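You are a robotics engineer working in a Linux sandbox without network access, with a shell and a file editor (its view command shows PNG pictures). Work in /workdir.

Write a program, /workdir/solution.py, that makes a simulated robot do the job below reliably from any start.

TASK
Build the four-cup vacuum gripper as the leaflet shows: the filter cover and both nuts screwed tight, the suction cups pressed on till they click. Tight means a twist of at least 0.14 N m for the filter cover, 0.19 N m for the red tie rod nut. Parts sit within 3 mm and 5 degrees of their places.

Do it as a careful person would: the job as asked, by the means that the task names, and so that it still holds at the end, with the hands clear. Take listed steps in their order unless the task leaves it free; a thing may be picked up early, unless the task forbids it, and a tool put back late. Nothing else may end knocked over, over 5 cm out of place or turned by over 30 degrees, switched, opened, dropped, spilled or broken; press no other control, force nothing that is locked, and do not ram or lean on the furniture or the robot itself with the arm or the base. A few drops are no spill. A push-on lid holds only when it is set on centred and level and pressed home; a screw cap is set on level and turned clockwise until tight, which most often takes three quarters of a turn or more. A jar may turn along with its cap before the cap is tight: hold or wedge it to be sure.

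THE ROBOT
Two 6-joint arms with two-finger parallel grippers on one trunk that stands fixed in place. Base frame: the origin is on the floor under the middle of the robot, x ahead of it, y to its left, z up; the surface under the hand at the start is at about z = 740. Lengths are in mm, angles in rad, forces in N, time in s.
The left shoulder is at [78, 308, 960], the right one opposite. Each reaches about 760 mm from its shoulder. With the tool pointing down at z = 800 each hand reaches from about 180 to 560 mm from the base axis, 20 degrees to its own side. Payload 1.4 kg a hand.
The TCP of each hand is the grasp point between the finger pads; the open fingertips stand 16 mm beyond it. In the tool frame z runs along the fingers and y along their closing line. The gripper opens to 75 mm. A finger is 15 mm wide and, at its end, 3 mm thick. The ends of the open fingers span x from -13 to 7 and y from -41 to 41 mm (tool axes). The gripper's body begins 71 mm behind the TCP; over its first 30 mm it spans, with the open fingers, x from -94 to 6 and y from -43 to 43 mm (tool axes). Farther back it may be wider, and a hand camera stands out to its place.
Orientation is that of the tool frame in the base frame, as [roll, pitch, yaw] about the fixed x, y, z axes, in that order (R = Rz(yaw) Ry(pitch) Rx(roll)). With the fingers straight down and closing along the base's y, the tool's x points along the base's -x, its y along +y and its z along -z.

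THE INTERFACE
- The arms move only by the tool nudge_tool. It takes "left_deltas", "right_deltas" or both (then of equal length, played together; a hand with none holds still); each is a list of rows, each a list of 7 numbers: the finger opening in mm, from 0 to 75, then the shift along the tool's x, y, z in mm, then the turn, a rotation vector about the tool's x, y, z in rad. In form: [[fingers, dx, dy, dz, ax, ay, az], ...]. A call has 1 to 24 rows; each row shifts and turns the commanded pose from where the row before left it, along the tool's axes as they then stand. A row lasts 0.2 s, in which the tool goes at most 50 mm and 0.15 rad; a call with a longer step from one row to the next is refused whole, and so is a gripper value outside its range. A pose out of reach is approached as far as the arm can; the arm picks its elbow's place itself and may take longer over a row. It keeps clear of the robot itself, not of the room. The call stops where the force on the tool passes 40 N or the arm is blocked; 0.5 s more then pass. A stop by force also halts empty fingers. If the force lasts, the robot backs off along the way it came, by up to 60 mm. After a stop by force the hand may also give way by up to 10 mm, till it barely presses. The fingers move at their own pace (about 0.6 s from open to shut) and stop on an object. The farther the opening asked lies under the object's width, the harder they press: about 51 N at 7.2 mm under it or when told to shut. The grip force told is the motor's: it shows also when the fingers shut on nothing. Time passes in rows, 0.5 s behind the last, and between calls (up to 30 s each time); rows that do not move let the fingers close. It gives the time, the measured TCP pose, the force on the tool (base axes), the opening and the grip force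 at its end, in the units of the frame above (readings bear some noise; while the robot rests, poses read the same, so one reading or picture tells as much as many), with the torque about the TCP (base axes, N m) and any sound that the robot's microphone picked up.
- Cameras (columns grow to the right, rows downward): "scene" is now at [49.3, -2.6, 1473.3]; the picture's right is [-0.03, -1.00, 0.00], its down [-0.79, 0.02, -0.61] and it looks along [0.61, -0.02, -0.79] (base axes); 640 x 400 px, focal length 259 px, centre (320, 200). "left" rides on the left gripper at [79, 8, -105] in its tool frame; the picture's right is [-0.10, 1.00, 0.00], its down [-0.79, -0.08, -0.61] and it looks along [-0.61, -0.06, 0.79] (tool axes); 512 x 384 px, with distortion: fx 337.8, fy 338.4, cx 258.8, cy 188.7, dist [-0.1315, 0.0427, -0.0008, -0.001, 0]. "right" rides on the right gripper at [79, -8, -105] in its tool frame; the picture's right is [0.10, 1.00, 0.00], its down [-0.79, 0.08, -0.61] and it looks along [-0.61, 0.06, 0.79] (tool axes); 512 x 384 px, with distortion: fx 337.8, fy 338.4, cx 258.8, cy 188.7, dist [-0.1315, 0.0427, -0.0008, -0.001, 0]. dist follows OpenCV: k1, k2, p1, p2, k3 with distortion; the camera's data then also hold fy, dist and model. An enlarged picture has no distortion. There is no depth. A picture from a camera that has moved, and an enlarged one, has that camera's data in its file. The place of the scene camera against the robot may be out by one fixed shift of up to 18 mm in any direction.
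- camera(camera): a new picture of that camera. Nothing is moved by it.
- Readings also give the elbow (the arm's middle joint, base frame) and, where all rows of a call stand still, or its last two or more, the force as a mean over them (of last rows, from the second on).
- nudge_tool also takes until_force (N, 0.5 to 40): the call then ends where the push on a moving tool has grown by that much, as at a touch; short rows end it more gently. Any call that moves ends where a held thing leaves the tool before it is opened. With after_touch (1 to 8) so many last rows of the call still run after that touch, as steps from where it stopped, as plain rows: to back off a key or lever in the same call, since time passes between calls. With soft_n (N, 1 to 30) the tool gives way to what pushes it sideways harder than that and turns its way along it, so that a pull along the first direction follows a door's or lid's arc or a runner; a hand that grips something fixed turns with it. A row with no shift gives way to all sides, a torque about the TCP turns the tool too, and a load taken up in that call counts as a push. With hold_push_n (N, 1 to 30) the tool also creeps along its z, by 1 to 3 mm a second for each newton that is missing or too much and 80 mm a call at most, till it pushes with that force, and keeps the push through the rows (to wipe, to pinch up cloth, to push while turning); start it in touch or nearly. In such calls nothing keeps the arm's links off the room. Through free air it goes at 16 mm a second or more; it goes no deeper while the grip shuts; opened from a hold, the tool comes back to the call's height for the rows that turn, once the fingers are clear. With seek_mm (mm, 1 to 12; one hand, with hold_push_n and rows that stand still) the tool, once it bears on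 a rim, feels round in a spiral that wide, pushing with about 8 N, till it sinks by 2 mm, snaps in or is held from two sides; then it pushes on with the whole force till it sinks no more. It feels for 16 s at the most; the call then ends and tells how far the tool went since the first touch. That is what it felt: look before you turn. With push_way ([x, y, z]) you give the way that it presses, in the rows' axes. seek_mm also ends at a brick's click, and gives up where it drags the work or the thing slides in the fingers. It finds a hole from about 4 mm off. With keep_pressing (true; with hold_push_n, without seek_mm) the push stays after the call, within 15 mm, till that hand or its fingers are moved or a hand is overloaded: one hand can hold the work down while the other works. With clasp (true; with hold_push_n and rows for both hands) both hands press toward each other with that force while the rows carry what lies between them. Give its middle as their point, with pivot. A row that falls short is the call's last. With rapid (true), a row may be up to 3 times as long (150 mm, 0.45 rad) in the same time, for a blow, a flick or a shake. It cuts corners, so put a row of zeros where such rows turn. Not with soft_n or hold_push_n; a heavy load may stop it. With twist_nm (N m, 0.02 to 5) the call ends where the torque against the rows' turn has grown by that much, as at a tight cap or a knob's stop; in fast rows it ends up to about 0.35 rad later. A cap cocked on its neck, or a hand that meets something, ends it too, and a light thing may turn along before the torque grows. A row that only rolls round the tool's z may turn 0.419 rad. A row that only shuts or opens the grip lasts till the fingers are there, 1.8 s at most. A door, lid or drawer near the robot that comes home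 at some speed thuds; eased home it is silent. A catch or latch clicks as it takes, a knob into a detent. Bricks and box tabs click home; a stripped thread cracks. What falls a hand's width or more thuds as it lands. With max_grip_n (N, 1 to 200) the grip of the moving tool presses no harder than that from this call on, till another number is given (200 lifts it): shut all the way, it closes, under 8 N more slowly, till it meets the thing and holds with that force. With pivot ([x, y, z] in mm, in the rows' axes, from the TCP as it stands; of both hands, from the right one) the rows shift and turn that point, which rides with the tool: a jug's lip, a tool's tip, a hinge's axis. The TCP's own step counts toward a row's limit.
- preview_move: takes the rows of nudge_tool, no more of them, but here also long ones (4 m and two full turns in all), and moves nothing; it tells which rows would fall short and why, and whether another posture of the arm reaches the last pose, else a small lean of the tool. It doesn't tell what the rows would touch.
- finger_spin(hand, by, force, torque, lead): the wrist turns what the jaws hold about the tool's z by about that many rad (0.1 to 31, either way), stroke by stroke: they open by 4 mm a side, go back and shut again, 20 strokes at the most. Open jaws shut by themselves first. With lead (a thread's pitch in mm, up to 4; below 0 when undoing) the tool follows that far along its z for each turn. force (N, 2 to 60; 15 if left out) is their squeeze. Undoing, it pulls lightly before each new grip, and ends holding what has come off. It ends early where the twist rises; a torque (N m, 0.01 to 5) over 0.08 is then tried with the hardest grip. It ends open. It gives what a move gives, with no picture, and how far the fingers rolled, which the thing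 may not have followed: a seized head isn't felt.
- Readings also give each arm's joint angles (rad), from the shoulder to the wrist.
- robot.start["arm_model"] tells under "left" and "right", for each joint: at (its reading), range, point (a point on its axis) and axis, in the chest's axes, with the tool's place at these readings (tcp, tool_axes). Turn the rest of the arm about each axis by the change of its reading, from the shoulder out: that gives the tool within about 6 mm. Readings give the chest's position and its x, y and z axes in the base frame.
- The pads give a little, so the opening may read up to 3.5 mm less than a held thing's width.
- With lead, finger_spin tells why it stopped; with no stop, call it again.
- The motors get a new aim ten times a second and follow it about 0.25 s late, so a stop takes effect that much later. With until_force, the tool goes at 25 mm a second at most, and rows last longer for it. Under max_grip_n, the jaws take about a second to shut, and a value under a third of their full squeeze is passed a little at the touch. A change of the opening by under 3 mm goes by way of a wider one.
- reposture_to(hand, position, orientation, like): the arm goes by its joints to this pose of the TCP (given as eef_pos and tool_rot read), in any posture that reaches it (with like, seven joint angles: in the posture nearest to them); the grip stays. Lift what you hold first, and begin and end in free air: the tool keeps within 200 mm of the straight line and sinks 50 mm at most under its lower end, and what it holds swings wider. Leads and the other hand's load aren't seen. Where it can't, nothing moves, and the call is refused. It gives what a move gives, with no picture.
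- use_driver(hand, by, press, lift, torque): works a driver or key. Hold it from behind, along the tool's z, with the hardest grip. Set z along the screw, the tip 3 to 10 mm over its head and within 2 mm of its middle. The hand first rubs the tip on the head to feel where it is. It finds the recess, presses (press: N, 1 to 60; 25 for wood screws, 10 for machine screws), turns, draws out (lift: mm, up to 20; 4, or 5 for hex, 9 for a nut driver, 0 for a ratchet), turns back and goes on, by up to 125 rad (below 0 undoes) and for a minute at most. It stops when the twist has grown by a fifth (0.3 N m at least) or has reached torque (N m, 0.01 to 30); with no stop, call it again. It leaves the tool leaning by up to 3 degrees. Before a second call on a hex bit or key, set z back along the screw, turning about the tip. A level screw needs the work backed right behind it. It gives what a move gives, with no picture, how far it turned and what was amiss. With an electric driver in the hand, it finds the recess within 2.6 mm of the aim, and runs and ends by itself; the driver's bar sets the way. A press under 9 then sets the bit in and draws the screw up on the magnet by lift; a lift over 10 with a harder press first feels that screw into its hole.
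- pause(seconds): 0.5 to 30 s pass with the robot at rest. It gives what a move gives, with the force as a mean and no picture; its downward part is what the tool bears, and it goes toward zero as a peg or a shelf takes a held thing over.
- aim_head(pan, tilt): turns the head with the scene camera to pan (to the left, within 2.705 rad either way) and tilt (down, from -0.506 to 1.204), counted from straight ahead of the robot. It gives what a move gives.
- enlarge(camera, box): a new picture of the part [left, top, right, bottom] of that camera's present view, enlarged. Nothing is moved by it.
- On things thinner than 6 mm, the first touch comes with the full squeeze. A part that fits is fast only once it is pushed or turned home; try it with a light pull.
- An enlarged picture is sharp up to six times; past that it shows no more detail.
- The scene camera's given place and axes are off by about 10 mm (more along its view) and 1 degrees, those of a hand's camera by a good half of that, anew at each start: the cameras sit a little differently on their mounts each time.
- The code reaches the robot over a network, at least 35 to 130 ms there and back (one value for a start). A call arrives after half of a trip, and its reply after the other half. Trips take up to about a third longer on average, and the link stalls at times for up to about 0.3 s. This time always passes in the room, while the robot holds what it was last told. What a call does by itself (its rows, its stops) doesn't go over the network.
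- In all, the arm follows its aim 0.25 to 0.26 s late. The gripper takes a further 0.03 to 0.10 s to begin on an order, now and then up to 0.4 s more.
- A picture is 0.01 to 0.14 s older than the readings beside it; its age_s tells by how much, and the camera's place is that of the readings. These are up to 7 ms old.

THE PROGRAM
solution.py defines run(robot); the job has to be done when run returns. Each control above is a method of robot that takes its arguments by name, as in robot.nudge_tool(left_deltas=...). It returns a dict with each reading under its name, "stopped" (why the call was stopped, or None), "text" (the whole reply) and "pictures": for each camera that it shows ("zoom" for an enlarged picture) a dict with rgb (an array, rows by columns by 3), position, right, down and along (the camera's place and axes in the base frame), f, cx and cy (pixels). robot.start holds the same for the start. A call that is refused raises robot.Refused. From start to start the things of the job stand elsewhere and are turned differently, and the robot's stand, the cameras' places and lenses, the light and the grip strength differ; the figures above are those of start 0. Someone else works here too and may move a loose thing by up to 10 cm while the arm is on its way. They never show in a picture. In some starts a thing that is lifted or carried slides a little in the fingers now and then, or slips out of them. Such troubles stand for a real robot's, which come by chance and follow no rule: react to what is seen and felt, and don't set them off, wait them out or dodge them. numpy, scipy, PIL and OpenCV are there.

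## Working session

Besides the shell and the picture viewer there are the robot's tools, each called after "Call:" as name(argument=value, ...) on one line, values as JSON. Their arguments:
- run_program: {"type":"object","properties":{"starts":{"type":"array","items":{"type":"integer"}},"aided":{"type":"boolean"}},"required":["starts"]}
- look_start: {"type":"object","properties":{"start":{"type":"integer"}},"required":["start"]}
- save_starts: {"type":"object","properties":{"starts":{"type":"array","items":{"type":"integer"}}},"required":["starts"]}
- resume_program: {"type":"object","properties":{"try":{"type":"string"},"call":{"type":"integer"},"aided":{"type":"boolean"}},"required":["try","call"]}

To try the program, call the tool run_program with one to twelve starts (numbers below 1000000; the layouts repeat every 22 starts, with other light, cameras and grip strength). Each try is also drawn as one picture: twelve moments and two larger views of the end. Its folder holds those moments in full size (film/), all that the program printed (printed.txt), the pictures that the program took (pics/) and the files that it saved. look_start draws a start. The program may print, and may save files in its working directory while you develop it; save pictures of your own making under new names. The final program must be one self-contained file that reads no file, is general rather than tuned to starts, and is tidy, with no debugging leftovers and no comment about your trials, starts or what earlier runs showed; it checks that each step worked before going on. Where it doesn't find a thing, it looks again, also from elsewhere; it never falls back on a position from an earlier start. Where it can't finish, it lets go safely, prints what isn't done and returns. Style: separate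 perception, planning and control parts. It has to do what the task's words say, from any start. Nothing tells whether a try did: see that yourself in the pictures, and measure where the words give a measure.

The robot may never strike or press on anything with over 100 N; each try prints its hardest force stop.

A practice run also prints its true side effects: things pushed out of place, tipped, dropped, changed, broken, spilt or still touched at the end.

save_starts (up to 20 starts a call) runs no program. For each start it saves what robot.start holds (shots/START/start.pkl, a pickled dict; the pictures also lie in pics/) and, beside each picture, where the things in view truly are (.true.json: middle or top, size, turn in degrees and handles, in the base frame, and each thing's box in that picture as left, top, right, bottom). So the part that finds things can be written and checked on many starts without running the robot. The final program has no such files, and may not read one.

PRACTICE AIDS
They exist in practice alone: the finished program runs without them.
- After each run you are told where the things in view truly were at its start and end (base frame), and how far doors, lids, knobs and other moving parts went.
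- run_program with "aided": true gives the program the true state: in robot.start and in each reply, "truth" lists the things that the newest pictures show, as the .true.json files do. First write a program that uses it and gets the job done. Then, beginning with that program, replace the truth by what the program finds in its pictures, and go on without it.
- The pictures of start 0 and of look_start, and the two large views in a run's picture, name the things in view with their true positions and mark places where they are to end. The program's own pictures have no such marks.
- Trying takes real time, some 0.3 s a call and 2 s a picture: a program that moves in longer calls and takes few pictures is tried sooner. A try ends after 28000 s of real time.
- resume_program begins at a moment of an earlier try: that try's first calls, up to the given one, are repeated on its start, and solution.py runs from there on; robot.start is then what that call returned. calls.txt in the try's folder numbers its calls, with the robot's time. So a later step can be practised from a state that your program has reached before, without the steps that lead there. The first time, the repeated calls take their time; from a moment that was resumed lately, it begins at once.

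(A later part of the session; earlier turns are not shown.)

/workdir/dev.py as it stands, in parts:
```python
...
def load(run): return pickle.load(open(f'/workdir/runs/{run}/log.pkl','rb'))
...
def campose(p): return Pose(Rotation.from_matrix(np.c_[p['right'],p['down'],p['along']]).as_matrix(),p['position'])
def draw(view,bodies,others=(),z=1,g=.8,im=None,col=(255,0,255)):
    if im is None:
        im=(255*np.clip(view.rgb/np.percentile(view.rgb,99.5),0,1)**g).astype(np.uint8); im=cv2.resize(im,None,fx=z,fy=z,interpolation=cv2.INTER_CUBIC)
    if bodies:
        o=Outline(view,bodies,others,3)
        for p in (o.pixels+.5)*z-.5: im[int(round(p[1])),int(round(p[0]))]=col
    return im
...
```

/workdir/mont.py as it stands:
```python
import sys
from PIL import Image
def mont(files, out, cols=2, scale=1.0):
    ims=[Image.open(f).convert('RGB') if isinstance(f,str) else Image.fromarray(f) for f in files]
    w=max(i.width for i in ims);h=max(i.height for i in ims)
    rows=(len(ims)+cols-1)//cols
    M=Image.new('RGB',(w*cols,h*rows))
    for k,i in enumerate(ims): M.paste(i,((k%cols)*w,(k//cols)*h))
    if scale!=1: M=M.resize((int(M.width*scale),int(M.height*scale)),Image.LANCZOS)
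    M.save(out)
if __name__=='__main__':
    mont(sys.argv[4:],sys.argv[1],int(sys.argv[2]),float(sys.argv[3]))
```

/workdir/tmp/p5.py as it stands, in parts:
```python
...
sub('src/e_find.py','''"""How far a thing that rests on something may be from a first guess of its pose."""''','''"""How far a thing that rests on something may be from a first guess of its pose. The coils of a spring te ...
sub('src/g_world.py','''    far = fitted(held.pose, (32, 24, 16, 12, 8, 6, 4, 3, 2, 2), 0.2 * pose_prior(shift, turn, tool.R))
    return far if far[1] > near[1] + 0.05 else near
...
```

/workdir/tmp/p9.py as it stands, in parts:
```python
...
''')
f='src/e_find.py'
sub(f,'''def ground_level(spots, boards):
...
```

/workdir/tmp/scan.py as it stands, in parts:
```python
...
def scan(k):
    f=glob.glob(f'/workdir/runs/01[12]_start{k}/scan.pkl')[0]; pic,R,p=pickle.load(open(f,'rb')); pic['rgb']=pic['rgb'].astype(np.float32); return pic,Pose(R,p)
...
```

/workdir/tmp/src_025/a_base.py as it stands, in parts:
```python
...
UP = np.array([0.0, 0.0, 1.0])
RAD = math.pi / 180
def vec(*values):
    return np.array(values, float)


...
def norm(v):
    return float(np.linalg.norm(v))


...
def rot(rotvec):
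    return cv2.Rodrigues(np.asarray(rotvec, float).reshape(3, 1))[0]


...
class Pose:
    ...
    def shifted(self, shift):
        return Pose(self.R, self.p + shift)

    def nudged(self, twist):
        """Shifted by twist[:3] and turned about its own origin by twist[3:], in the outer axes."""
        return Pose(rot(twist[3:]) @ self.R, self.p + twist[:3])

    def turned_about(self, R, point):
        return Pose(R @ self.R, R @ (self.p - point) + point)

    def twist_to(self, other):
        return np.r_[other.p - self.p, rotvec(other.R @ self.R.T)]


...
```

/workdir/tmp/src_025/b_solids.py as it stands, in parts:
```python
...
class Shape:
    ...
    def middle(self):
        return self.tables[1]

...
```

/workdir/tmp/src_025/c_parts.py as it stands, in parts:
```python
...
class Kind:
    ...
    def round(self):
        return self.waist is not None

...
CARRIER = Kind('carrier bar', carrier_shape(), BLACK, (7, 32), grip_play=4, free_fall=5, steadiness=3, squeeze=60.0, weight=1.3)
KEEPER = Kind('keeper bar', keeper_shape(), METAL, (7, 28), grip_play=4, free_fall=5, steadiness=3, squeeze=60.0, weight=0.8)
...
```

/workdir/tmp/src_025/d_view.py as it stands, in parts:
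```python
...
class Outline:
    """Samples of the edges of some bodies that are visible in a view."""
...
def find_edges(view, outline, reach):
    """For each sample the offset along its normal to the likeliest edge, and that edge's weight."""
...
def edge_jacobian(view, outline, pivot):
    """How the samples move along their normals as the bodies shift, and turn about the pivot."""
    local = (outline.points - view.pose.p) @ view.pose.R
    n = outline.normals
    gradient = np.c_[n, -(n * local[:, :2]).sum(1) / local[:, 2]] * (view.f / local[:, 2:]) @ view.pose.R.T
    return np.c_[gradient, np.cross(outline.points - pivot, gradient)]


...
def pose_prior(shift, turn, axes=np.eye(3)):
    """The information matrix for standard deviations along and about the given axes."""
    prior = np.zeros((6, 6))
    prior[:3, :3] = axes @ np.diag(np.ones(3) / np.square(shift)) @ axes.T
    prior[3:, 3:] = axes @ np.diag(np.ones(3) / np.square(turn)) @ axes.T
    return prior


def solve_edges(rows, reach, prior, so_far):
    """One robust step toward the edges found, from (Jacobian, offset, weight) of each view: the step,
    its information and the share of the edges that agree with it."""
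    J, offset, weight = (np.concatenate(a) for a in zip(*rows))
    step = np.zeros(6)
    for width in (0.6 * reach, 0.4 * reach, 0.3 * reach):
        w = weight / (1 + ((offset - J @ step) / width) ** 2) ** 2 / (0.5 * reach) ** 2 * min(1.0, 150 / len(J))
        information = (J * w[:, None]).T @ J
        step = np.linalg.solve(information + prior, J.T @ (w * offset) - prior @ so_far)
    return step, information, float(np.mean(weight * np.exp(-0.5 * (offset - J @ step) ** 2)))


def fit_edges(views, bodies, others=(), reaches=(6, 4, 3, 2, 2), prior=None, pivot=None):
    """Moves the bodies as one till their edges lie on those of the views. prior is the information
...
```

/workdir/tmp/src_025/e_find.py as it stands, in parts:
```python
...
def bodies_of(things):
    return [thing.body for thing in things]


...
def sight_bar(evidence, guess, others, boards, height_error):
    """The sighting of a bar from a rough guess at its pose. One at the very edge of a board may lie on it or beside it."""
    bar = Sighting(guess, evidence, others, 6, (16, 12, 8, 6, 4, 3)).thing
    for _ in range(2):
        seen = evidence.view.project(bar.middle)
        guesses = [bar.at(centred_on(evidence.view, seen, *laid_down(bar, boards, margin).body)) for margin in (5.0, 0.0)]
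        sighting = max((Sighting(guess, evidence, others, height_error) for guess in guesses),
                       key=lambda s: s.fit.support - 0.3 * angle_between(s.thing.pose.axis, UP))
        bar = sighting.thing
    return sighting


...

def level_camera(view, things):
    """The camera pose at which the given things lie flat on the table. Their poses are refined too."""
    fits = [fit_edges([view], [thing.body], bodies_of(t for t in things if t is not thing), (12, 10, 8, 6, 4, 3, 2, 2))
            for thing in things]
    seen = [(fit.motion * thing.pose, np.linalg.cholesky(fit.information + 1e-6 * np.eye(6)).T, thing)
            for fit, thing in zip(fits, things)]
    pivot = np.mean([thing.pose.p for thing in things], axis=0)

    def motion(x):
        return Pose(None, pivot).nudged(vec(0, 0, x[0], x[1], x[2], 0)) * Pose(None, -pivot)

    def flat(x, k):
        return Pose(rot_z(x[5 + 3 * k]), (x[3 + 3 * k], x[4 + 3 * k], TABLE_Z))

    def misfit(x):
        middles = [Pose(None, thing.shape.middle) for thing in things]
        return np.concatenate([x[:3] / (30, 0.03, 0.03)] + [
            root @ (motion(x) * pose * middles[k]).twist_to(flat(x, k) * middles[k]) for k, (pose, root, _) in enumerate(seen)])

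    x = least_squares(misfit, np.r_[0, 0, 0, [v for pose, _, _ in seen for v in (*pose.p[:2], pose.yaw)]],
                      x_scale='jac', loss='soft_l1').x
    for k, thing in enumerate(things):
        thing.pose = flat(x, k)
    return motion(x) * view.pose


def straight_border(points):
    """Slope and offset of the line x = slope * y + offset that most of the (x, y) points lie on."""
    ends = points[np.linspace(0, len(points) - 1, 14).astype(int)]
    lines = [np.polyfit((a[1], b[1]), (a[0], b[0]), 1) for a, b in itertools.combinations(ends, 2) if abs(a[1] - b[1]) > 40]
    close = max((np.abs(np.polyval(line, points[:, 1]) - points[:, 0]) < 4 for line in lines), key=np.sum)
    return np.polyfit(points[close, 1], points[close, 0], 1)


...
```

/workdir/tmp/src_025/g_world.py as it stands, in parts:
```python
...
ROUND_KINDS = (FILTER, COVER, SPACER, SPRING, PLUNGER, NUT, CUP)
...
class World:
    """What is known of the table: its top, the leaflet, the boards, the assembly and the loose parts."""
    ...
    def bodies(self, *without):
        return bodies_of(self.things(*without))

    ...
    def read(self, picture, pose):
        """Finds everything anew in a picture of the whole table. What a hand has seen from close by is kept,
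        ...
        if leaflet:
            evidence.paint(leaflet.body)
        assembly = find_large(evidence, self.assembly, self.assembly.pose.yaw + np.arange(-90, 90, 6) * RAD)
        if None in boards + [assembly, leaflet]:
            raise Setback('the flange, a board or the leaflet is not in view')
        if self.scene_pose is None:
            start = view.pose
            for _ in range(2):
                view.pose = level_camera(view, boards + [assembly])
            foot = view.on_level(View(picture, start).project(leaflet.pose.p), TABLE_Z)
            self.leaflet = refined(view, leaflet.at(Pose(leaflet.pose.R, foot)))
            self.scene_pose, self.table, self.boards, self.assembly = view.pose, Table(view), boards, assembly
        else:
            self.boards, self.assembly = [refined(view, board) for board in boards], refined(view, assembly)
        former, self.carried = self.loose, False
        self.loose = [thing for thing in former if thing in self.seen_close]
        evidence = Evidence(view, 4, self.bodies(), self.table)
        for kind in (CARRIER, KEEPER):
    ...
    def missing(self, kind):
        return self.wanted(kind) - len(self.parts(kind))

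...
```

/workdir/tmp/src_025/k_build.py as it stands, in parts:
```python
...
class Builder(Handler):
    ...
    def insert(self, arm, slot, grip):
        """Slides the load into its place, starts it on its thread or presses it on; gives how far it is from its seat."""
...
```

```bash
cd /workdir && for s in 22 23 24 26 35 36 37 38 41; do echo "== $s"; awk '/CHECKPOINT before suction/{f=1} f' runs/025_start$s/log.txt | grep -E "before \[|tap|seek|press|VERIFY|SETBACK" | sed -E 's/ +/ /g; s/\[ /[/g; s/ \]/]/g; s/^\[([0-9]+) [0-9]+s\]/\1/' | cut -c1-130; done | head -190
```

```text
== 22
1017 before [0. 0. 0.] [-0.44 0.21 2.22] [-0.1 0.1 -0.]
1018 tap [0.78 0.69 6.66] [0.3 -0.1 0.] [-0.3, 0.4, 2.0] 
1019 seek [-0.79 0.19 1.56] [0.4 -0.2 0.1] [0.3, -0.2, 0.3] 
1023 VERIFY suction cup 0.7 0.78 
1039 before [0. 0. 0.] [0.91 -0.29 2.22] [-0.3 -0.2 0.]
1040 tap [-0.02 0.34 1.39] [-0. -0. -0.3] [-0.2, -1.5, 0.9] 
1041 seek [0.07 0.41 0.83] [0.1 -0.3 -0.3] [0.3, 0.2, -0.9] 
1045 VERIFY suction cup 0.5 0.79 
1079 before [0. 0. 0.] [0.45 0.04 3.65] [-0. -0.3 0.3]
1080 tap [0.35 -0.12 0.66] [0. 0. 0.] [0.3, 0.2, 1.4] 
1081 seek [-0.34 0.08 0.06] [0. 0.2 0.] [-0.4, -0.4, -0.5] 
1085 VERIFY suction cup 0.6 0.88 
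1121 before [0. 0. 0.] [0.09 -0.01 3.24] [-0.1 0.1 0.1]
1122 tap [-0.18 1.08 2.07] [0.1 -0. 0.1] [-0.6, 0.7, 2.1] 
1123 seek [-1.14 0.61 1.64] [1.1 0.7 -0.2] [1.0, 0.4, -0.1] 
1127 VERIFY suction cup 0.1 0.93 
== 23
1047 before [0. 0. 0.] [-0.74 1.3 0.46] [0.4 0.2 0.1]
1048 tap [-0.4 -0.31 0.74] [-0.4 -0.3 -0.2] [-1.0, 0.4, 0.6] 
1049 seek [-1.2 -0.6 -0.38] [-0.5 -0.2 -0.2] [-0.2, 0.2, -0.4] 
1053 VERIFY suction cup -0.4 0.87 
1071 before [0. 0. 0.] [-0.35 -0.46 3.39] [0.1 0.1 0.1]
1072 tap [1.47 1.57 8.09] [0.5 -0.7 -0.3] [-0.2, -0.4, 1.8] 
1073 seek [-1.28 5.55 5.02] [5.1 -5.9 -0.1] [0.0, -0.7, 6.3] 
1074 press 8 [-1.65 5.66 4.56] [5.1 -5.7 -1.] [1.1, -1.3, 6.8] 30.6 
1075 press 12 [-2.43 5.51 2.81] [4.8 -5.3 -0.9] [0.4, -2.0, 11.5] 30.6 
1076 press 16 [-1.92 5.26 0.14] [4.6 -5.4 -1.] [0.5, -1.7, 13.6] 30.6 
1080 SETBACK the suction cup does not lie in the fingers as it should
1117 before [0. 0. 0.] [0.18 1.13 1.3] [0.1 -0. 0.2]
1118 tap [0.48 -1.05 5.38] [0. -0.1 0.1] [0.1, -0.7, 1.5] 
1119 seek [-0.74 -0.93 -0.32] [-0. 0.1 0.1] [0.1, 0.5, -0.2] 
1123 VERIFY suction cup 0.2 0.85 
1141 before [0. 0. 0.] [-0.77 1.22 2.96] [0.1 -0.1 0.1]
1142 tap [1.9 1.14 6.71] [0.4 -0.5 0.2] [-0.4, -0.8, 2.3] 
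1143 seek [2.04 0.74 0.66] [0.1 -0.5 0.] [0.5, -0.1, 0.0] 
1147 VERIFY suction cup 0.8 0.82 
1182 before [0. 0. 0.] [0.86 -0.18 3.89] [0.1 -0.3 0.2]
1183 tap [1.99 -0.26 5.7] [-0.3 -0.6 -0.2] [-1.3, 0.7, 2.8] 
1184 seek [-0.21 0.1 -1.08] [0. 0.1 -0.1] [-0.2, 0.4, 0.8] 
1188 VERIFY suction cup -0.2 0.86 
== 24
1103 before [0. 0. 0.] [-0.11 -0.02 1.91] [0. 0. 0.1]
1104 tap [0.19 0.06 1.03] [-0.1 -0.1 0.1] [-0.2, -1.3, 0.7] 
1105 seek [-0.4 -0.23 0.41] [-0.2 -0. -0.] [-0.1, 0.1, -0.6] 
1109 VERIFY suction cup 0.4 0.86 
1126 before [0. 0. 0.] [0.27 0.63 5.63] [0.1 -0.1 -0.2]
1127 tap [1.95 2.11 8.06] [0.7 -0.7 0.1] [0.1, 0.3, 3.3] 
1128 seek [3.41 0.83 6.75] [3.2 -2.1 0.3] [-0.8, 0.1, 4.5] 
1129 press 8 [3.71 0.53 6.26] [3.1 -2.1 0.2] [0.3, 0.6, 10.3] 30.4 
1130 press 12 [3.52 0.44 5.39] [2.8 -2.1 0.3] [-1.1, 0.7, 12.6] 30.4 
1131 press 16 [3.79 -1.39 -4.55] [2.4 -2.1 0.4] [0.3, 0.9, 11.8] 30.4 
1135 VERIFY suction cup 0.5 0.79 
1168 before [0. 0. 0.] [-0.32 -0.11 0.45] [0.1 0.1 -0.]
1169 tap [0.27 0.97 6.17] [0.4 -0.2 0.] [1.0, 0.8, 1.4] 
1170 seek [0.21 -0.01 -0.09] [0.4 -0.3 -0.] [-0.3, -0.5, -1.0] 
1174 VERIFY suction cup -0.1 0.84 
1213 before [0. 0. 0.] [-0.39 -0.2 3.2] [-0. 0. -0.1]
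1214 tap [0.88 0.1 5.01] [-0.1 -0.2 -0.1] [0.2, -0.2, 1.3] 
1215 seek [-0.02 1.01 0.14] [0.1 -0.1 -0.1] [0.3, -0.1, 0.2] 
1219 VERIFY suction cup 0.2 0.89 
== 26
1185 before [0. 0. 0.] [0.08 -0.14 3.37] [-0. -0.1 0.1]
1186 tap [-0.43 0.37 1.1] [-0. -0.1 0.1] [-0.9, -0.4, 2.6] 
1187 seek [-0.74 0.8 0.34] [-0.1 -0.3 0.2] [0.0, -0.4, -0.6] 
1191 VERIFY suction cup -0.1 0.8 
1208 before [0. 0. 0.] [-0.02 -0.37 2.78] [-0. 0.2 -0.1]
1209 tap [-0.1 -0. 2.13] [0.1 -0. -0.1] [-0.6, -0.7, 0.4] 
1210 seek [-0.18 -0.01 0.28] [0. 0.2 -0.1] [-0.6, -0.9, 0.4] 
1214 VERIFY suction cup 0.5 0.85 
1231 before [0. 0. 0.] [0.34 -0.38 3.63] [-0. 0. -0.]
1232 tap [1.43 0.75 4.34] [0.2 -0.1 -0.] [0.6, 0.6, 0.6] 
1233 seek [0.89 1.79 0.62] [0.7 -0.4 0.1] [-0.7, 0.2, -0.1] 
1237 VERIFY suction cup 0.3 0.82 
1253 before [0. 0. 0.] [-0.43 -0.11 1.26] [0.1 0. -0.1]
1254 tap [0.39 0.46 1.39] [0.2 -0.1 -0.1] [-0.4, 0.1, 0.2] 
1255 seek [-0.49 -0.14 0.08] [0.1 -0.1 -0.1] [0.0, 0.2, -0.3] 
1259 VERIFY suction cup 0.3 0.86 
== 35
1052 before [0. 0. 0.] [0.75 0.62 5.38] [0.1 -0.1 -0.1]
1053 tap [1.03 1.75 7.73] [0.9 -0.7 0.] [0.3, 1.2, 4.2] 
1054 seek [1.67 0.87 6.35] [4.3 -2.8 -0.7] [0.2, -0.3, 5.5] 
1055 press 8 [1.58 0.37 5.86] [4. -2.7 0.2] [-0.2, 0.4, 8.3] 30.3 
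1056 press 12 [0.99 -0.04 5.08] [3.9 -2.7 0.2] [-0.5, -0.1, 11.4] 30.3 
1057 press 16 [1.7 -0.67 3.21] [3.8 -2.7 0.2] [0.6, 0.9, 14.2] 30.3 
1064 before [0. 0. 0.] [0.58 0.5 6.29] [0.5 -0.3 0.]
1065 tap [1.59 2.18 8.09] [0.5 -0.8 -0.1] [-1.3, -1.2, 2.5] 
1066 seek [1.83 3.19 1.02] [2.5 -3.3 -0.8] [-0.2, -0.8, 0.5] 
1067 press 8 [0.59 1.67 -1.72] [2. -2.8 -0.7] [1.4, -0.1, 8.1] 30.3 
1068 press 12 [-0.3 1.45 -3.19] [1.8 -3.1 -0.6] [0.3, -0.7, 11.8] 30.3 
1069 press 16 [-1.07 0.44 -4.54] [1.4 -2.9 -0.6] [0.1, 0.2, 15.2] 30.3 
1073 SETBACK the suction cup does not lie in the fingers as it should
1117 before [0. 0. 0.] [-0.33 0.44 1.85] [0.1 0.1 0.]
1118 tap [0.07 -0.31 6.15] [0.1 0.1 0.] [-0.2, -1.2, 3.7] 
1119 seek [-0.85 -0.05 0.25] [0.1 0.2 -0.1] [0.7, -0.2, 0.3] 
1123 VERIFY suction cup 0.5 0.85 
1141 before [0. 0. 0.] [-0.3 -0.17 3.39] [-0.2 0. 0.2]
1142 tap [-0.66 -0.67 1.29] [0.1 -0.1 -0.2] [0.1, -0.8, 1.1] 
1143 seek [-1.05 -0.19 0.37] [0.3 0. -0.2] [-0.4, 0.1, -0.4] 
1147 VERIFY suction cup 0.0 0.83 
1164 before [0. 0. 0.] [-0.33 -0.24 2.41] [0. 0.2 0.1]
1165 tap [0.76 1.87 7.05] [0.4 -0.1 0.2] [1.0, 1.0, 4.4] 
1166 seek [-2.54 1.11 -0.12] [6. -6. 0.1] [-0.2, 0.0, -0.2] 
1170 VERIFY suction cup -0.1 0.86 
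1205 before [0. 0. 0.] [0.1 -0.67 2.51] [0. -0. -0.1]
1206 tap [0.36 -0.3 2.7] [-0. -0.3 0.1] [0.6, 0.0, 0.9] 
1207 seek [1.79 -0.21 2.25] [-0.1 -1.1 -0.] [-0.1, 0.2, -0.6] 
1211 VERIFY suction cup 2.4 0.93 
== 36
1066 before [0. 0. 0.] [0.63 0.49 0.73] [0.1 -0.1 -0.1]
1067 tap [0.46 1.03 6.09] [0.2 -0.2 -0.2] [1.4, 1.5, 1.1] 
1068 seek [-0.1 -0.05 0.61] [0.2 -0.2 -0.2] [-0.6, 0.5, -1.3] 
1072 VERIFY suction cup 0.6 0.88 
1088 before [0. 0. 0.] [-0.45 0.02 1.12] [0. 0.3 -0.1]
1089 tap [1.21 0.19 3.48] [0.2 -0.3 -0.1] [-0.9, 0.4, 1.1] 
1090 seek [-1.14 0.33 0.16] [0.2 0. -0.1] [0.4, -0.4, -0.1] 
1094 VERIFY suction cup 1.3 0.84 
1111 before [0. 0. 0.] [-0.82 0.35 1.49] [-0. 0.2 -0.1]
1112 tap [0.75 1.13 7.37] [0.4 -0.1 0.1] [-0.6, -0.1, 3.0] 
1113 seek [1.14 1.37 6.54] [2.7 -0.6 -0.2] [0.4, -0.7, 5.9] 
1114 press 8 [1.04 0.76 5.65] [2.7 -0.8 0.2] [-0.3, -0.6, 6.5] 30.4 
1115 press 12 [0.86 0.05 4.75] [2.4 -0.6 0.5] [-1.2, -0.8, 10.5] 30.4 
1116 press 16 [0.28 -0.07 4.01] [2.3 -0.4 0.7] [-1.1, 0.8, 14.5] 30.4 
1124 before [0. 0. 0.] [-0.91 -0.22 0.72] [-0.1 0.1 -0.1]
1125 tap [0.49 0.52 4.41] [0.2 -0.2 -0.3] [-0.1, 0.2, 1.1] 
1126 seek [-0.76 -0.26 0.15] [0.1 -0.1 -0.2] [-0.8, 0.3, -1.2] 
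1130 VERIFY suction cup 0.4 0.84 
1147 before [0. 0. 0.] [-0.85 -0.08 3.06] [-0. 0.1 0.2]
1148 tap [0.96 0.09 0.81] [-0. 0.3 -0.3] [0.0, 0.5, 0.1] 
1149 seek [0.19 -0.51 -0.05] [-0.3 0.3 -0.3] [0.4, -0.1, 0.0] 
1153 VERIFY suction cup 1.1 0.86 
== 37
1421 before [0. 0. 0.] [-1.11 0.49 1.68] [0.1 0.5 0.2]
1422 tap [0.15 -1.46 2.08] [-0.2 -0.2 0.2] [0.0, 0.5, 0.5] 
1423 seek [-0.66 -0.56 0.] [-0.2 -0.1 0.2] [0.1, -0.2, -1.1] 
1427 VERIFY suction cup 0.3 0.84 
1445 before [0. 0. 0.] [-0.01 -0.03 4.65] [0.2 -0.1 -0.]
1446 tap [-0.18 0.72 4.36] [0.3 -0.3 -0.] [0.9, 0.0, 0.0] 
1447 seek [-1.61 1.2 1.04] [0.5 -0.3 -0.] [-0.4, -0.5, -1.0] 
1451 VERIFY suction cup 0.3 0.83 
1486 before [0. 0. 0.] [0.25 0.67 2.45] [-0.2 -0.3 0.]
1487 tap [0.23 -0.62 1.26] [0.1 -0. 0.] [0.1, 0.3, 0.0] 
1488 seek [-0.47 -1.22 -0.24] [0.1 0. 0.] [0.0, 0.0, -1.4] 
1492 VERIFY suction cup 0.3 0.88 
1527 before [0. 0. 0.] [-0.75 0.12 2.38] [-0.1 0. -0.1]
1528 tap [0.47 -0.6 0.16] [-0. 0.1 -0.1] [-1.0, 0.7, 1.0] 
1529 seek [0.76 -0.1 -0.23] [-0. -0.1 -0.1] [0.1, -0.1, -0.8] 
1533 VERIFY suction cup -0.1 0.84 
== 38
1146 before [0. 0. 0.] [-0.09 -0.57 1.36] [-0.1 0.2 0.]
1147 tap [1.49 -0.05 1.89] [0.3 -0.3 -0.1] [-2.0, -3.2, -0.8] 
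1148 seek [0.47 0.65 0.15] [0.7 -0.5 0.] [2.3, 3.1, 1.0] 
1152 VERIFY suction cup 0.0 0.83 
1168 before [0. 0. 0.] [-1.44 0.92 3.35] [-0.1 0.1 0.2]
1169 tap [1.09 -0.95 0.99] [0.2 -0.2 -0.1] [-1.1, -0.3, 0.0] 
1170 seek [0.51 -0.97 -0.1] [0. -0.1 0.] [0.3, 0.8, 0.4] 
1174 VERIFY suction cup 0.2 0.87 
1190 before [0. 0. 0.] [0.23 -0.2 2.42] [0. 0.1 0.1]
1191 tap [1.64 0.41 1.67] [0.3 -0.2 0.2] [1.7, 3.0, 1.8] 
1192 seek [1.33 1.25 0.5] [0.5 -0.6 0.2] [-0.2, 0.4, -1.0] 
1196 VERIFY suction cup 0.5 0.79 
1229 before [0. 0. 0.] [1.14 -0.49 3.59] [0.1 -0.1 0.]
1230 tap [0.71 -0.38 1.02] [0.2 -0.2 -0.2] [0.7, 1.9, 1.4] 
1231 seek [-0.7 -0.72 0.62] [0.3 -0.1 0.1] [0.1, 1.3, 0.6] 
1235 VERIFY suction cup 1.0 0.87 
== 41
1078 before [0. 0. 0.] [-0.56 0.53 0.52] [0.4 0.4 -0.]
1079 tap [0.26 -0.45 0.83] [-0.1 -0.1 -0.] [1.0, -0.7, 1.6] 
1080 seek [0.2 0.37 0.05] [-0.1 -0.1 -0.] [-0.4, 0.2, -0.4] 
1084 VERIFY suction cup 0.3 0.87 
1101 before [0. 0. 0.] [-0.43 -0.17 1.88] [0.1 0.2 -0.]
1102 tap [0.3 0.71 2.03] [0.2 0.1 0.1] [0.2, -0.5, 0.5] 
1103 seek [-0.55 0.3 0.57] [0.1 0. 0.1] [0.2, -0.4, -1.8] 
1107 VERIFY suction cup 0.3 0.84 
1126 before [0. 0. 0.] [0.77 -0.05 3.14] [-0. -0.2 0.1]
1127 tap [0.45 -0.54 1.58] [-0. 0.2 0.] [-0.5, -0.1, 1.5] 
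1128 seek [0.73 -0.73 0.64] [-0.1 -0. 0.1] [-0.3, -0.3, -0.3] 
1132 VERIFY suction cup 0.7 0.82 
1145 SETBACK the flange is not where it was
1182 before [0. 0. 0.] [-1.12 0.54 2.71] [0.2 0.1 0.2]
1183 tap [0.44 0.05 3.44] [0.1 -0.2 0.1] [0.8, -1.4, 0.9] 
1184 seek [0.7 -0.34 -0.03] [-0.3 -0. -0.] [-0.2, -0.2, -0.7] 
1188 VERIFY suction cup 0.7 0.84 TRUE[-5. 0.8 -0.4] tilt0 yaw149.0
```

```bash
cd /workdir && cat tmp/ed.py && cat > tmp/lev.py <<'EOF'
import sys; sys.path.insert(0,'/workdir')
from dev import *
import json
from tmp.scan import scan
def cases():
    for k in range(20): yield f's{k}', k, lambda k=k: scan(k)
    for d in sorted(glob.glob('/workdir/runs/02[25]_start*')):
        def f(d=d):
            pic=pickle.load(open(sorted(glob.glob(d+'/v*_scan.pkl'))[0],'rb'))['picture']; pic['rgb']=pic['rgb'].astype(np.float32)
            j=json.load(open(sorted(glob.glob(d+'/pics/*_scene.json'))[1])); return pic,campose(j)
        if glob.glob(d+'/v*_scan.pkl'): yield d.split('/')[-1], int(d.split('start')[-1])%22, f
def check(name,k,w):
    T=json.load(open(glob.glob(f'/workdir/shots/{k}/pics/*scene*true.json')[0]))['things']
    A=[];B=[]
    for t in w.loose:
        if t.kind.round:
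            c=min((vec(*x['centre']) for x in T),key=lambda c:norm(c-t.middle))
            if norm(c-t.middle)<40: A.append(c[:2]);B.append(t.middle[:2])
    A=np.array(A);B=np.array(B); M=cv2.estimateAffinePartial2D(A,B,ransacReprojThreshold=4)[0]; s=np.hypot(M[0,0],M[1,0])
    r=np.linalg.norm(A@M[:,:2].T+M[:,2]-B,axis=1)
    return f'n {len(A)} scale {s:.4f} med {np.median(r):.1f} p80 {np.percentile(r,80):.1f}'
if __name__=='__main__':
    part,parts=int(sys.argv[1]),int(sys.argv[2])
    for i,(name,k,f) in enumerate(cases()):
        if i%parts!=part or (sys.argv[3:] and name not in sys.argv[3:]): continue
        pic,pose=f(); t0=time.time(); w=World(); v=w.read(pic,pose); t=pose.twist_to(w.scene_pose)
        sup=[round(fit_edges([v],[x.body],w.bodies(x),(2,),pose_prior(.01,1e-4)).support,2) for x in w.boards+[w.assembly]]
        print(name,'%.0fs'%(time.time()-t0),t[2].round(1),(t[3:5]/RAD).round(2),sup,check(name,k,w),[(kd.name,w.missing(kd)) for kd in ROUND_KINDS+(CARRIER,KEEPER) if w.missing(kd)],flush=True)
EOF
ls runs/025_start25/pics | head -5; (./py tmp/lev.py 0 2 > tmp/l0.txt 2>&1 & ./py tmp/lev.py 1 2 > tmp/l1.txt 2>&1; wait); cat tmp/l0.txt tmp/l1.txt | sort -V > tmp/lev_old.txt; cat tmp/lev_old.txt
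```

```text
def sub(f,a,b,n=1):
    s=open(f).read(); assert a in s,(f,a); open(f,'w').write(s.replace(a,b) if n==0 else s.replace(a,b,n))
def cut(f,a,b,new):
    s=open(f).read(); i=s.index(a); j=s.index(b,i) if b else len(s); open(f,'w').write(s[:i]+new+s[j:])
000_left.json
000_left.png
000_right.json
000_right.png
000_scene.json
022_start0 8s -8.8 [0.45 0.43] [0.73, 0.74, 0.82] n 13 scale 1.0039 med 0.3 p80 0.6 []
022_start2 7s 0.8 [0.8  0.29] [0.77, 0.76, 0.8] n 13 scale 1.0030 med 0.5 p80 0.7 []
022_start3 7s 2.9 [ 0.07 -0.69] [0.79, 0.77, 0.84] n 12 scale 1.0039 med 0.4 p80 0.6 [('spacer', 1)]
022_start5 7s 6.3 [-0.13  0.  ] [0.73, 0.76, 0.8] n 13 scale 1.0035 med 0.6 p80 0.9 []
022_start6 8s 4.0 [-0.06  0.05] [0.57, 0.78, 0.77] n 13 scale 1.0042 med 0.4 p80 1.2 []
022_start7 9s -23.6 [-0.18  0.3 ] [0.73, 0.75, 0.79] n 13 scale 1.0036 med 0.5 p80 0.7 []
022_start10 9s -9.9 [0.04 0.8 ] [0.6, 0.76, 0.78] n 13 scale 1.0059 med 0.6 p80 0.7 []
022_start11 7s 4.7 [-0.17  0.35] [0.8, 0.8, 0.79] n 13 scale 1.0033 med 0.6 p80 1.0 []
022_start12 7s 16.9 [ 0.56 -0.08] [0.76, 0.75, 0.8] n 13 scale 1.0039 med 0.6 p80 0.7 []
022_start17 8s -7.9 [-0.03  0.5 ] [0.52, 0.75, 0.77] n 13 scale 1.0074 med 0.5 p80 0.7 []
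022_start18 8s -1.5 [-0.44  0.61] [0.76, 0.81, 0.83] n 13 scale 1.0047 med 0.4 p80 0.7 []
022_start19 9s 10.3 [-0.61 -0.23] [0.68, 0.73, 0.77] n 13 scale 1.0040 med 0.6 p80 1.0 []
025_start22 9s -7.4 [0.28 0.33] [0.72, 0.72, 0.78] n 13 scale 1.0045 med 0.4 p80 0.5 []
025_start23 6s 7.2 [-0.63 -0.06] [0.71, 0.75, 0.78] n 13 scale 1.0032 med 0.5 p80 0.7 []
025_start24 9s 5.7 [-0.37  0.24] [0.68, 0.74, 0.79] n 13 scale 1.0029 med 0.6 p80 0.7 []
025_start25 8s -3.4 [0.71 0.34] [0.65, 0.61, 0.53] n 11 scale 1.0193 med 1.5 p80 2.7 []
025_start26 8s -2.9 [0.1  0.91] [0.71, 0.73, 0.78] n 13 scale 1.0030 med 0.7 p80 0.9 []
025_start30 9s -18.2 [-0.41  0.2 ] [0.74, 0.72, 0.77] n 13 scale 1.0053 med 0.7 p80 1.0 []
025_start31 7s 2.4 [-0.23 -0.36] [0.75, 0.74, 0.81] n 12 scale 1.0040 med 0.4 p80 0.5 [('spring', 1)]
025_start35 9s 1.0 [-0.69  0.5 ] [0.73, 0.73, 0.78] n 13 scale 1.0032 med 0.7 p80 1.0 []
025_start36 8s -7.2 [-0.48  0.03] [0.48, 0.77, 0.81] n 13 scale 1.0047 med 0.5 p80 0.8 []
025_start37 8s -6.1 [ 0.98 -0.07] [0.73, 0.78, 0.77] n 14 scale 1.0041 med 0.5 p80 0.6 []
025_start38 7s -22.5 [ 0.11 -0.89] [0.75, 0.79, 0.83] n 13 scale 1.0042 med 0.6 p80 0.8 []
025_start41 8s -19.7 [0.68 0.34] [0.73, 0.76, 0.8] n 13 scale 1.0041 med 0.7 p80 1.2 []
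s0 8s -9.1 [0.39 0.4 ] [0.73, 0.76, 0.81] n 13 scale 1.0039 med 0.3 p80 0.6 []
s1 9s -9.5 [-0.43 -0.  ] [0.56, 0.72, 0.8] n 13 scale 1.0046 med 0.6 p80 0.8 []
s2 7s 0.4 [0.81 0.25] [0.74, 0.75, 0.81] n 13 scale 1.0026 med 0.6 p80 0.8 []
s3 7s 3.2 [ 0.06 -0.67] [0.77, 0.77, 0.84] n 13 scale 1.0037 med 0.4 p80 0.6 []
s4 9s 4.3 [0.88 0.09] [0.74, 0.71, 0.79] n 14 scale 1.0025 med 0.6 p80 0.8 []
s5 7s 6.1 [-0.15 -0.05] [0.72, 0.76, 0.8] n 13 scale 1.0045 med 0.5 p80 0.9 []
s6 8s 4.0 [-0.06  0.04] [0.57, 0.78, 0.79] n 13 scale 1.0044 med 0.4 p80 0.9 []
s7 9s -23.6 [-0.19  0.29] [0.73, 0.77, 0.79] n 13 scale 1.0036 med 0.5 p80 0.7 []
s8 9s -8.5 [-1.26  0.46] [0.77, 0.71, 0.78] n 13 scale 1.0051 med 0.6 p80 0.9 []
s9 8s -3.0 [-1.   -0.53] [0.56, 0.63, 0.78] n 13 scale 1.0060 med 0.9 p80 1.5 []
s10 9s -12.8 [0.02 0.51] [0.71, 0.7, 0.79] n 13 scale 1.0051 med 0.5 p80 0.6 []
s11 7s 4.3 [-0.17  0.29] [0.81, 0.8, 0.79] n 13 scale 1.0036 med 0.6 p80 0.7 []
s12 8s 16.9 [ 0.58 -0.09] [0.75, 0.75, 0.81] n 13 scale 1.0038 med 0.6 p80 0.7 []
s13 6s 11.2 [ 0.38 -0.19] [0.79, 0.8, 0.82] n 13 scale 1.0037 med 0.5 p80 0.7 []
s14 8s -2.4 [-0.35  0.18] [0.75, 0.77, 0.81] n 13 scale 1.0034 med 0.3 p80 0.6 []
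s15 8s 13.8 [0.31 0.66] [0.68, 0.73, 0.74] n 13 scale 1.0043 med 0.5 p80 0.7 []
s16 9s -10.3 [-0.97 -0.87] [0.61, 0.73, 0.76] n 13 scale 1.0039 med 0.6 p80 1.1 []
s17 8s -7.6 [0.01 0.51] [0.61, 0.74, 0.76] n 13 scale 1.0078 med 0.6 p80 0.7 []
s18 7s -2.2 [-0.36  0.45] [0.75, 0.79, 0.83] n 13 scale 1.0043 med 0.3 p80 0.5 []
s19 9s 10.0 [-0.64 -0.2 ] [0.66, 0.72, 0.77] n 13 scale 1.0031 med 0.6 p80 1.1 []
```

```bash
cd /workdir && cat > tmp/e1.py <<'EOF'
import sys; sys.path.insert(0,'/workdir')
from tmp.ed import *
sub('src/d_view.py',"    step = np.zeros(6)\n    for width","    step = np.zeros(len(prior))\n    for width")
cut('src/e_find.py','def level_camera','def straight_border','''def level_camera(view, things):
    """Lifts and tilts the camera of a view, and shifts some things that lie flat on the table, till their edges agree."""
    pivot = np.mean([thing.pose.p for thing in things], axis=0)
    prior = np.diag(np.r_[40, 0.05, 0.05, [40, 40, 0.2] * len(things)] ** -2)
    so_far = np.zeros(len(prior))
    for reach in (16, 16, 12, 12, 8, 8, 6, 4, 3, 2, 2):
        outline = Outline(view, bodies_of(things))
        jacobian = np.hstack([-edge_jacobian(view, outline, pivot)[:, 2:5]] + [
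            edge_jacobian(view, outline, thing.pose.p)[:, (0, 1, 5)] * (outline.owner[:, None] == k) for k, thing in enumerate(things)])
        step = solve_edges([(jacobian, *find_edges(view, outline, reach))], reach, prior, so_far)[0]
        so_far += step
        view.pose = view.pose.turned_about(rot((step[1], step[2], 0)), pivot).shifted(step[0] * UP)
        for thing, (x, y, turn) in zip(things, step[3:].reshape(-1, 3)):
            thing.pose = thing.pose.nudged(vec(x, y, 0, 0, 0, turn))


''')
sub('src/g_world.py','''            for _ in range(2):
                view.pose = level_camera(view, boards + [assembly])
''','''            level_camera(view, boards + [assembly])
''')
EOF
./py tmp/e1.py; (./py tmp/lev.py 0 2 > tmp/l0.txt 2>&1 & ./py tmp/lev.py 1 2 > tmp/l1.txt 2>&1; wait); cat tmp/l0.txt tmp/l1.txt | sort -V > tmp/lev_new.txt; cat tmp/lev_new.txt
```

```text
022_start0 7s -9.0 [0.38 0.36] [0.73, 0.74, 0.81] n 13 scale 1.0045 med 0.3 p80 0.6 []
022_start2 7s 0.7 [0.75 0.22] [0.77, 0.75, 0.8] n 13 scale 1.0037 med 0.5 p80 0.7 []
022_start3 5s 3.1 [ 0.03 -0.7 ] [0.79, 0.77, 0.84] n 11 scale 1.0043 med 0.5 p80 0.6 [('spacer', 1), ('spring', 1)]
022_start5 6s 5.9 [-0.16 -0.15] [0.73, 0.76, 0.8] n 13 scale 1.0051 med 0.5 p80 1.0 []
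022_start6 6s 3.1 [-0.07 -0.08] [0.62, 0.77, 0.78] n 13 scale 1.0045 med 0.5 p80 0.9 []
022_start7 7s -24.0 [-0.21  0.2 ] [0.73, 0.76, 0.79] n 13 scale 1.0041 med 0.5 p80 0.7 []
022_start10 8s -11.4 [-0.1   0.67] [0.67, 0.75, 0.79] n 13 scale 1.0048 med 0.5 p80 0.7 []
022_start11 6s 4.9 [-0.17  0.37] [0.81, 0.8, 0.79] n 13 scale 1.0032 med 0.6 p80 1.0 []
022_start12 6s 16.9 [ 0.49 -0.16] [0.76, 0.75, 0.8] n 13 scale 1.0046 med 0.7 p80 0.7 []
022_start17 7s -11.3 [-0.3   0.26] [0.78, 0.76, 0.78] n 13 scale 1.0051 med 0.5 p80 0.7 []
022_start18 7s -1.4 [-0.44  0.59] [0.76, 0.81, 0.83] n 13 scale 1.0050 med 0.4 p80 0.7 []
022_start19 7s 10.9 [-0.73 -0.22] [0.66, 0.73, 0.77] n 13 scale 1.0044 med 0.8 p80 1.1 []
025_start22 8s -7.6 [0.26 0.27] [0.72, 0.72, 0.79] n 13 scale 1.0049 med 0.4 p80 0.5 []
025_start23 5s 7.1 [-0.67 -0.12] [0.71, 0.73, 0.78] n 13 scale 1.0043 med 0.6 p80 0.7 []
025_start24 9s 5.3 [-0.43  0.16] [0.68, 0.74, 0.79] n 13 scale 1.0035 med 0.5 p80 0.8 []
025_start25 8s 5.2 [0.84 1.24] [0.75, 0.62, 0.55] n 11 scale 1.0159 med 1.6 p80 2.3 []
025_start26 8s -2.8 [0.09 0.9 ] [0.71, 0.73, 0.78] n 13 scale 1.0034 med 0.7 p80 0.9 []
025_start30 9s -17.3 [-0.5   0.28] [0.75, 0.72, 0.77] n 13 scale 1.0056 med 0.9 p80 1.2 []
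025_start31 6s 2.1 [-0.29 -0.4 ] [0.76, 0.73, 0.81] n 12 scale 1.0038 med 0.4 p80 0.5 [('spring', 1)]
025_start35 8s -1.1 [-0.65  0.17] [0.77, 0.74, 0.78] n 13 scale 1.0045 med 0.5 p80 0.7 []
025_start36 6s -8.4 [-0.57 -0.05] [0.7, 0.77, 0.81] n 13 scale 1.0054 med 0.6 p80 1.2 []
025_start37 7s -6.4 [ 0.97 -0.12] [0.73, 0.78, 0.76] n 14 scale 1.0045 med 0.5 p80 0.6 []
025_start38 6s -21.9 [-0.03 -0.79] [0.76, 0.79, 0.83] n 13 scale 1.0043 med 0.6 p80 0.9 []
025_start41 7s -19.5 [0.6  0.28] [0.73, 0.75, 0.79] n 13 scale 1.0049 med 0.6 p80 1.0 []
s0 8s -9.2 [0.37 0.35] [0.73, 0.75, 0.81] n 13 scale 1.0044 med 0.3 p80 0.6 []
s1 9s -6.3 [-0.53  0.33] [0.57, 0.75, 0.81] n 13 scale 1.0040 med 0.4 p80 0.6 []
s2 7s 0.5 [0.75 0.21] [0.74, 0.74, 0.81] n 13 scale 1.0035 med 0.6 p80 0.8 []
s3 6s 3.4 [ 0.03 -0.69] [0.77, 0.77, 0.84] n 13 scale 1.0040 med 0.4 p80 0.6 []
s4 8s 4.4 [0.83 0.05] [0.74, 0.71, 0.79] n 14 scale 1.0035 med 0.7 p80 0.8 []
s5 6s 6.0 [-0.14 -0.18] [0.73, 0.75, 0.8] n 13 scale 1.0059 med 0.6 p80 0.8 []
s6 7s 3.2 [-0.08 -0.06] [0.65, 0.77, 0.79] n 13 scale 1.0045 med 0.5 p80 0.7 []
s7 7s -23.9 [-0.21  0.23] [0.73, 0.76, 0.79] n 13 scale 1.0041 med 0.4 p80 0.7 []
s8 7s -8.0 [-1.3   0.45] [0.79, 0.7, 0.78] n 13 scale 1.0060 med 0.6 p80 0.9 []
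s9 7s 0.5 [-1.22 -0.02] [0.77, 0.71, 0.81] n 12 scale 1.0037 med 0.4 p80 0.5 [('spring', 1)]
s10 7s -11.5 [-0.06  0.65] [0.7, 0.71, 0.79] n 13 scale 1.0050 med 0.5 p80 0.6 []
s11 6s 4.5 [-0.18  0.3 ] [0.81, 0.8, 0.79] n 13 scale 1.0038 med 0.6 p80 0.8 []
s12 6s 17.1 [ 0.5  -0.14] [0.75, 0.75, 0.8] n 13 scale 1.0046 med 0.7 p80 0.8 []
s13 5s 10.0 [ 0.3  -0.28] [0.78, 0.8, 0.83] n 13 scale 1.0041 med 0.6 p80 0.6 []
s14 6s -4.2 [-0.45  0.01] [0.74, 0.77, 0.81] n 13 scale 1.0041 med 0.5 p80 0.7 []
s15 6s 13.4 [0.29 0.6 ] [0.68, 0.73, 0.74] n 13 scale 1.0048 med 0.5 p80 0.7 []
s16 8s -11.1 [-1.14 -0.9 ] [0.68, 0.74, 0.77] n 13 scale 1.0037 med 0.7 p80 1.1 []
s17 6s -11.2 [-0.3   0.27] [0.77, 0.76, 0.78] n 13 scale 1.0051 med 0.5 p80 0.7 []
s18 6s -1.7 [-0.43  0.55] [0.75, 0.8, 0.83] n 13 scale 1.0046 med 0.4 p80 0.5 []
s19 8s 11.0 [-0.76 -0.2 ] [0.65, 0.72, 0.77] n 13 scale 1.0043 med 0.8 p80 1.2 []
```

```bash
cd /workdir && cat > tmp/t1.py <<'EOF'
import sys; sys.path.insert(0,'/workdir')
from tmp.lev import *
import dev
name,k,f=[c for c in cases() if c[0]=='025_start25'][0]
pic,pose=f(); w=World(); v=w.read(pic,pose)
im=draw(v,w.bodies(w.leaflet,*w.loose)); print(im.shape)
cv2.imwrite('tmp/a.png',im[150:,:,::-1])
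EOF
./py tmp/t1.py
```

```text
(716, 2220, 3)
```

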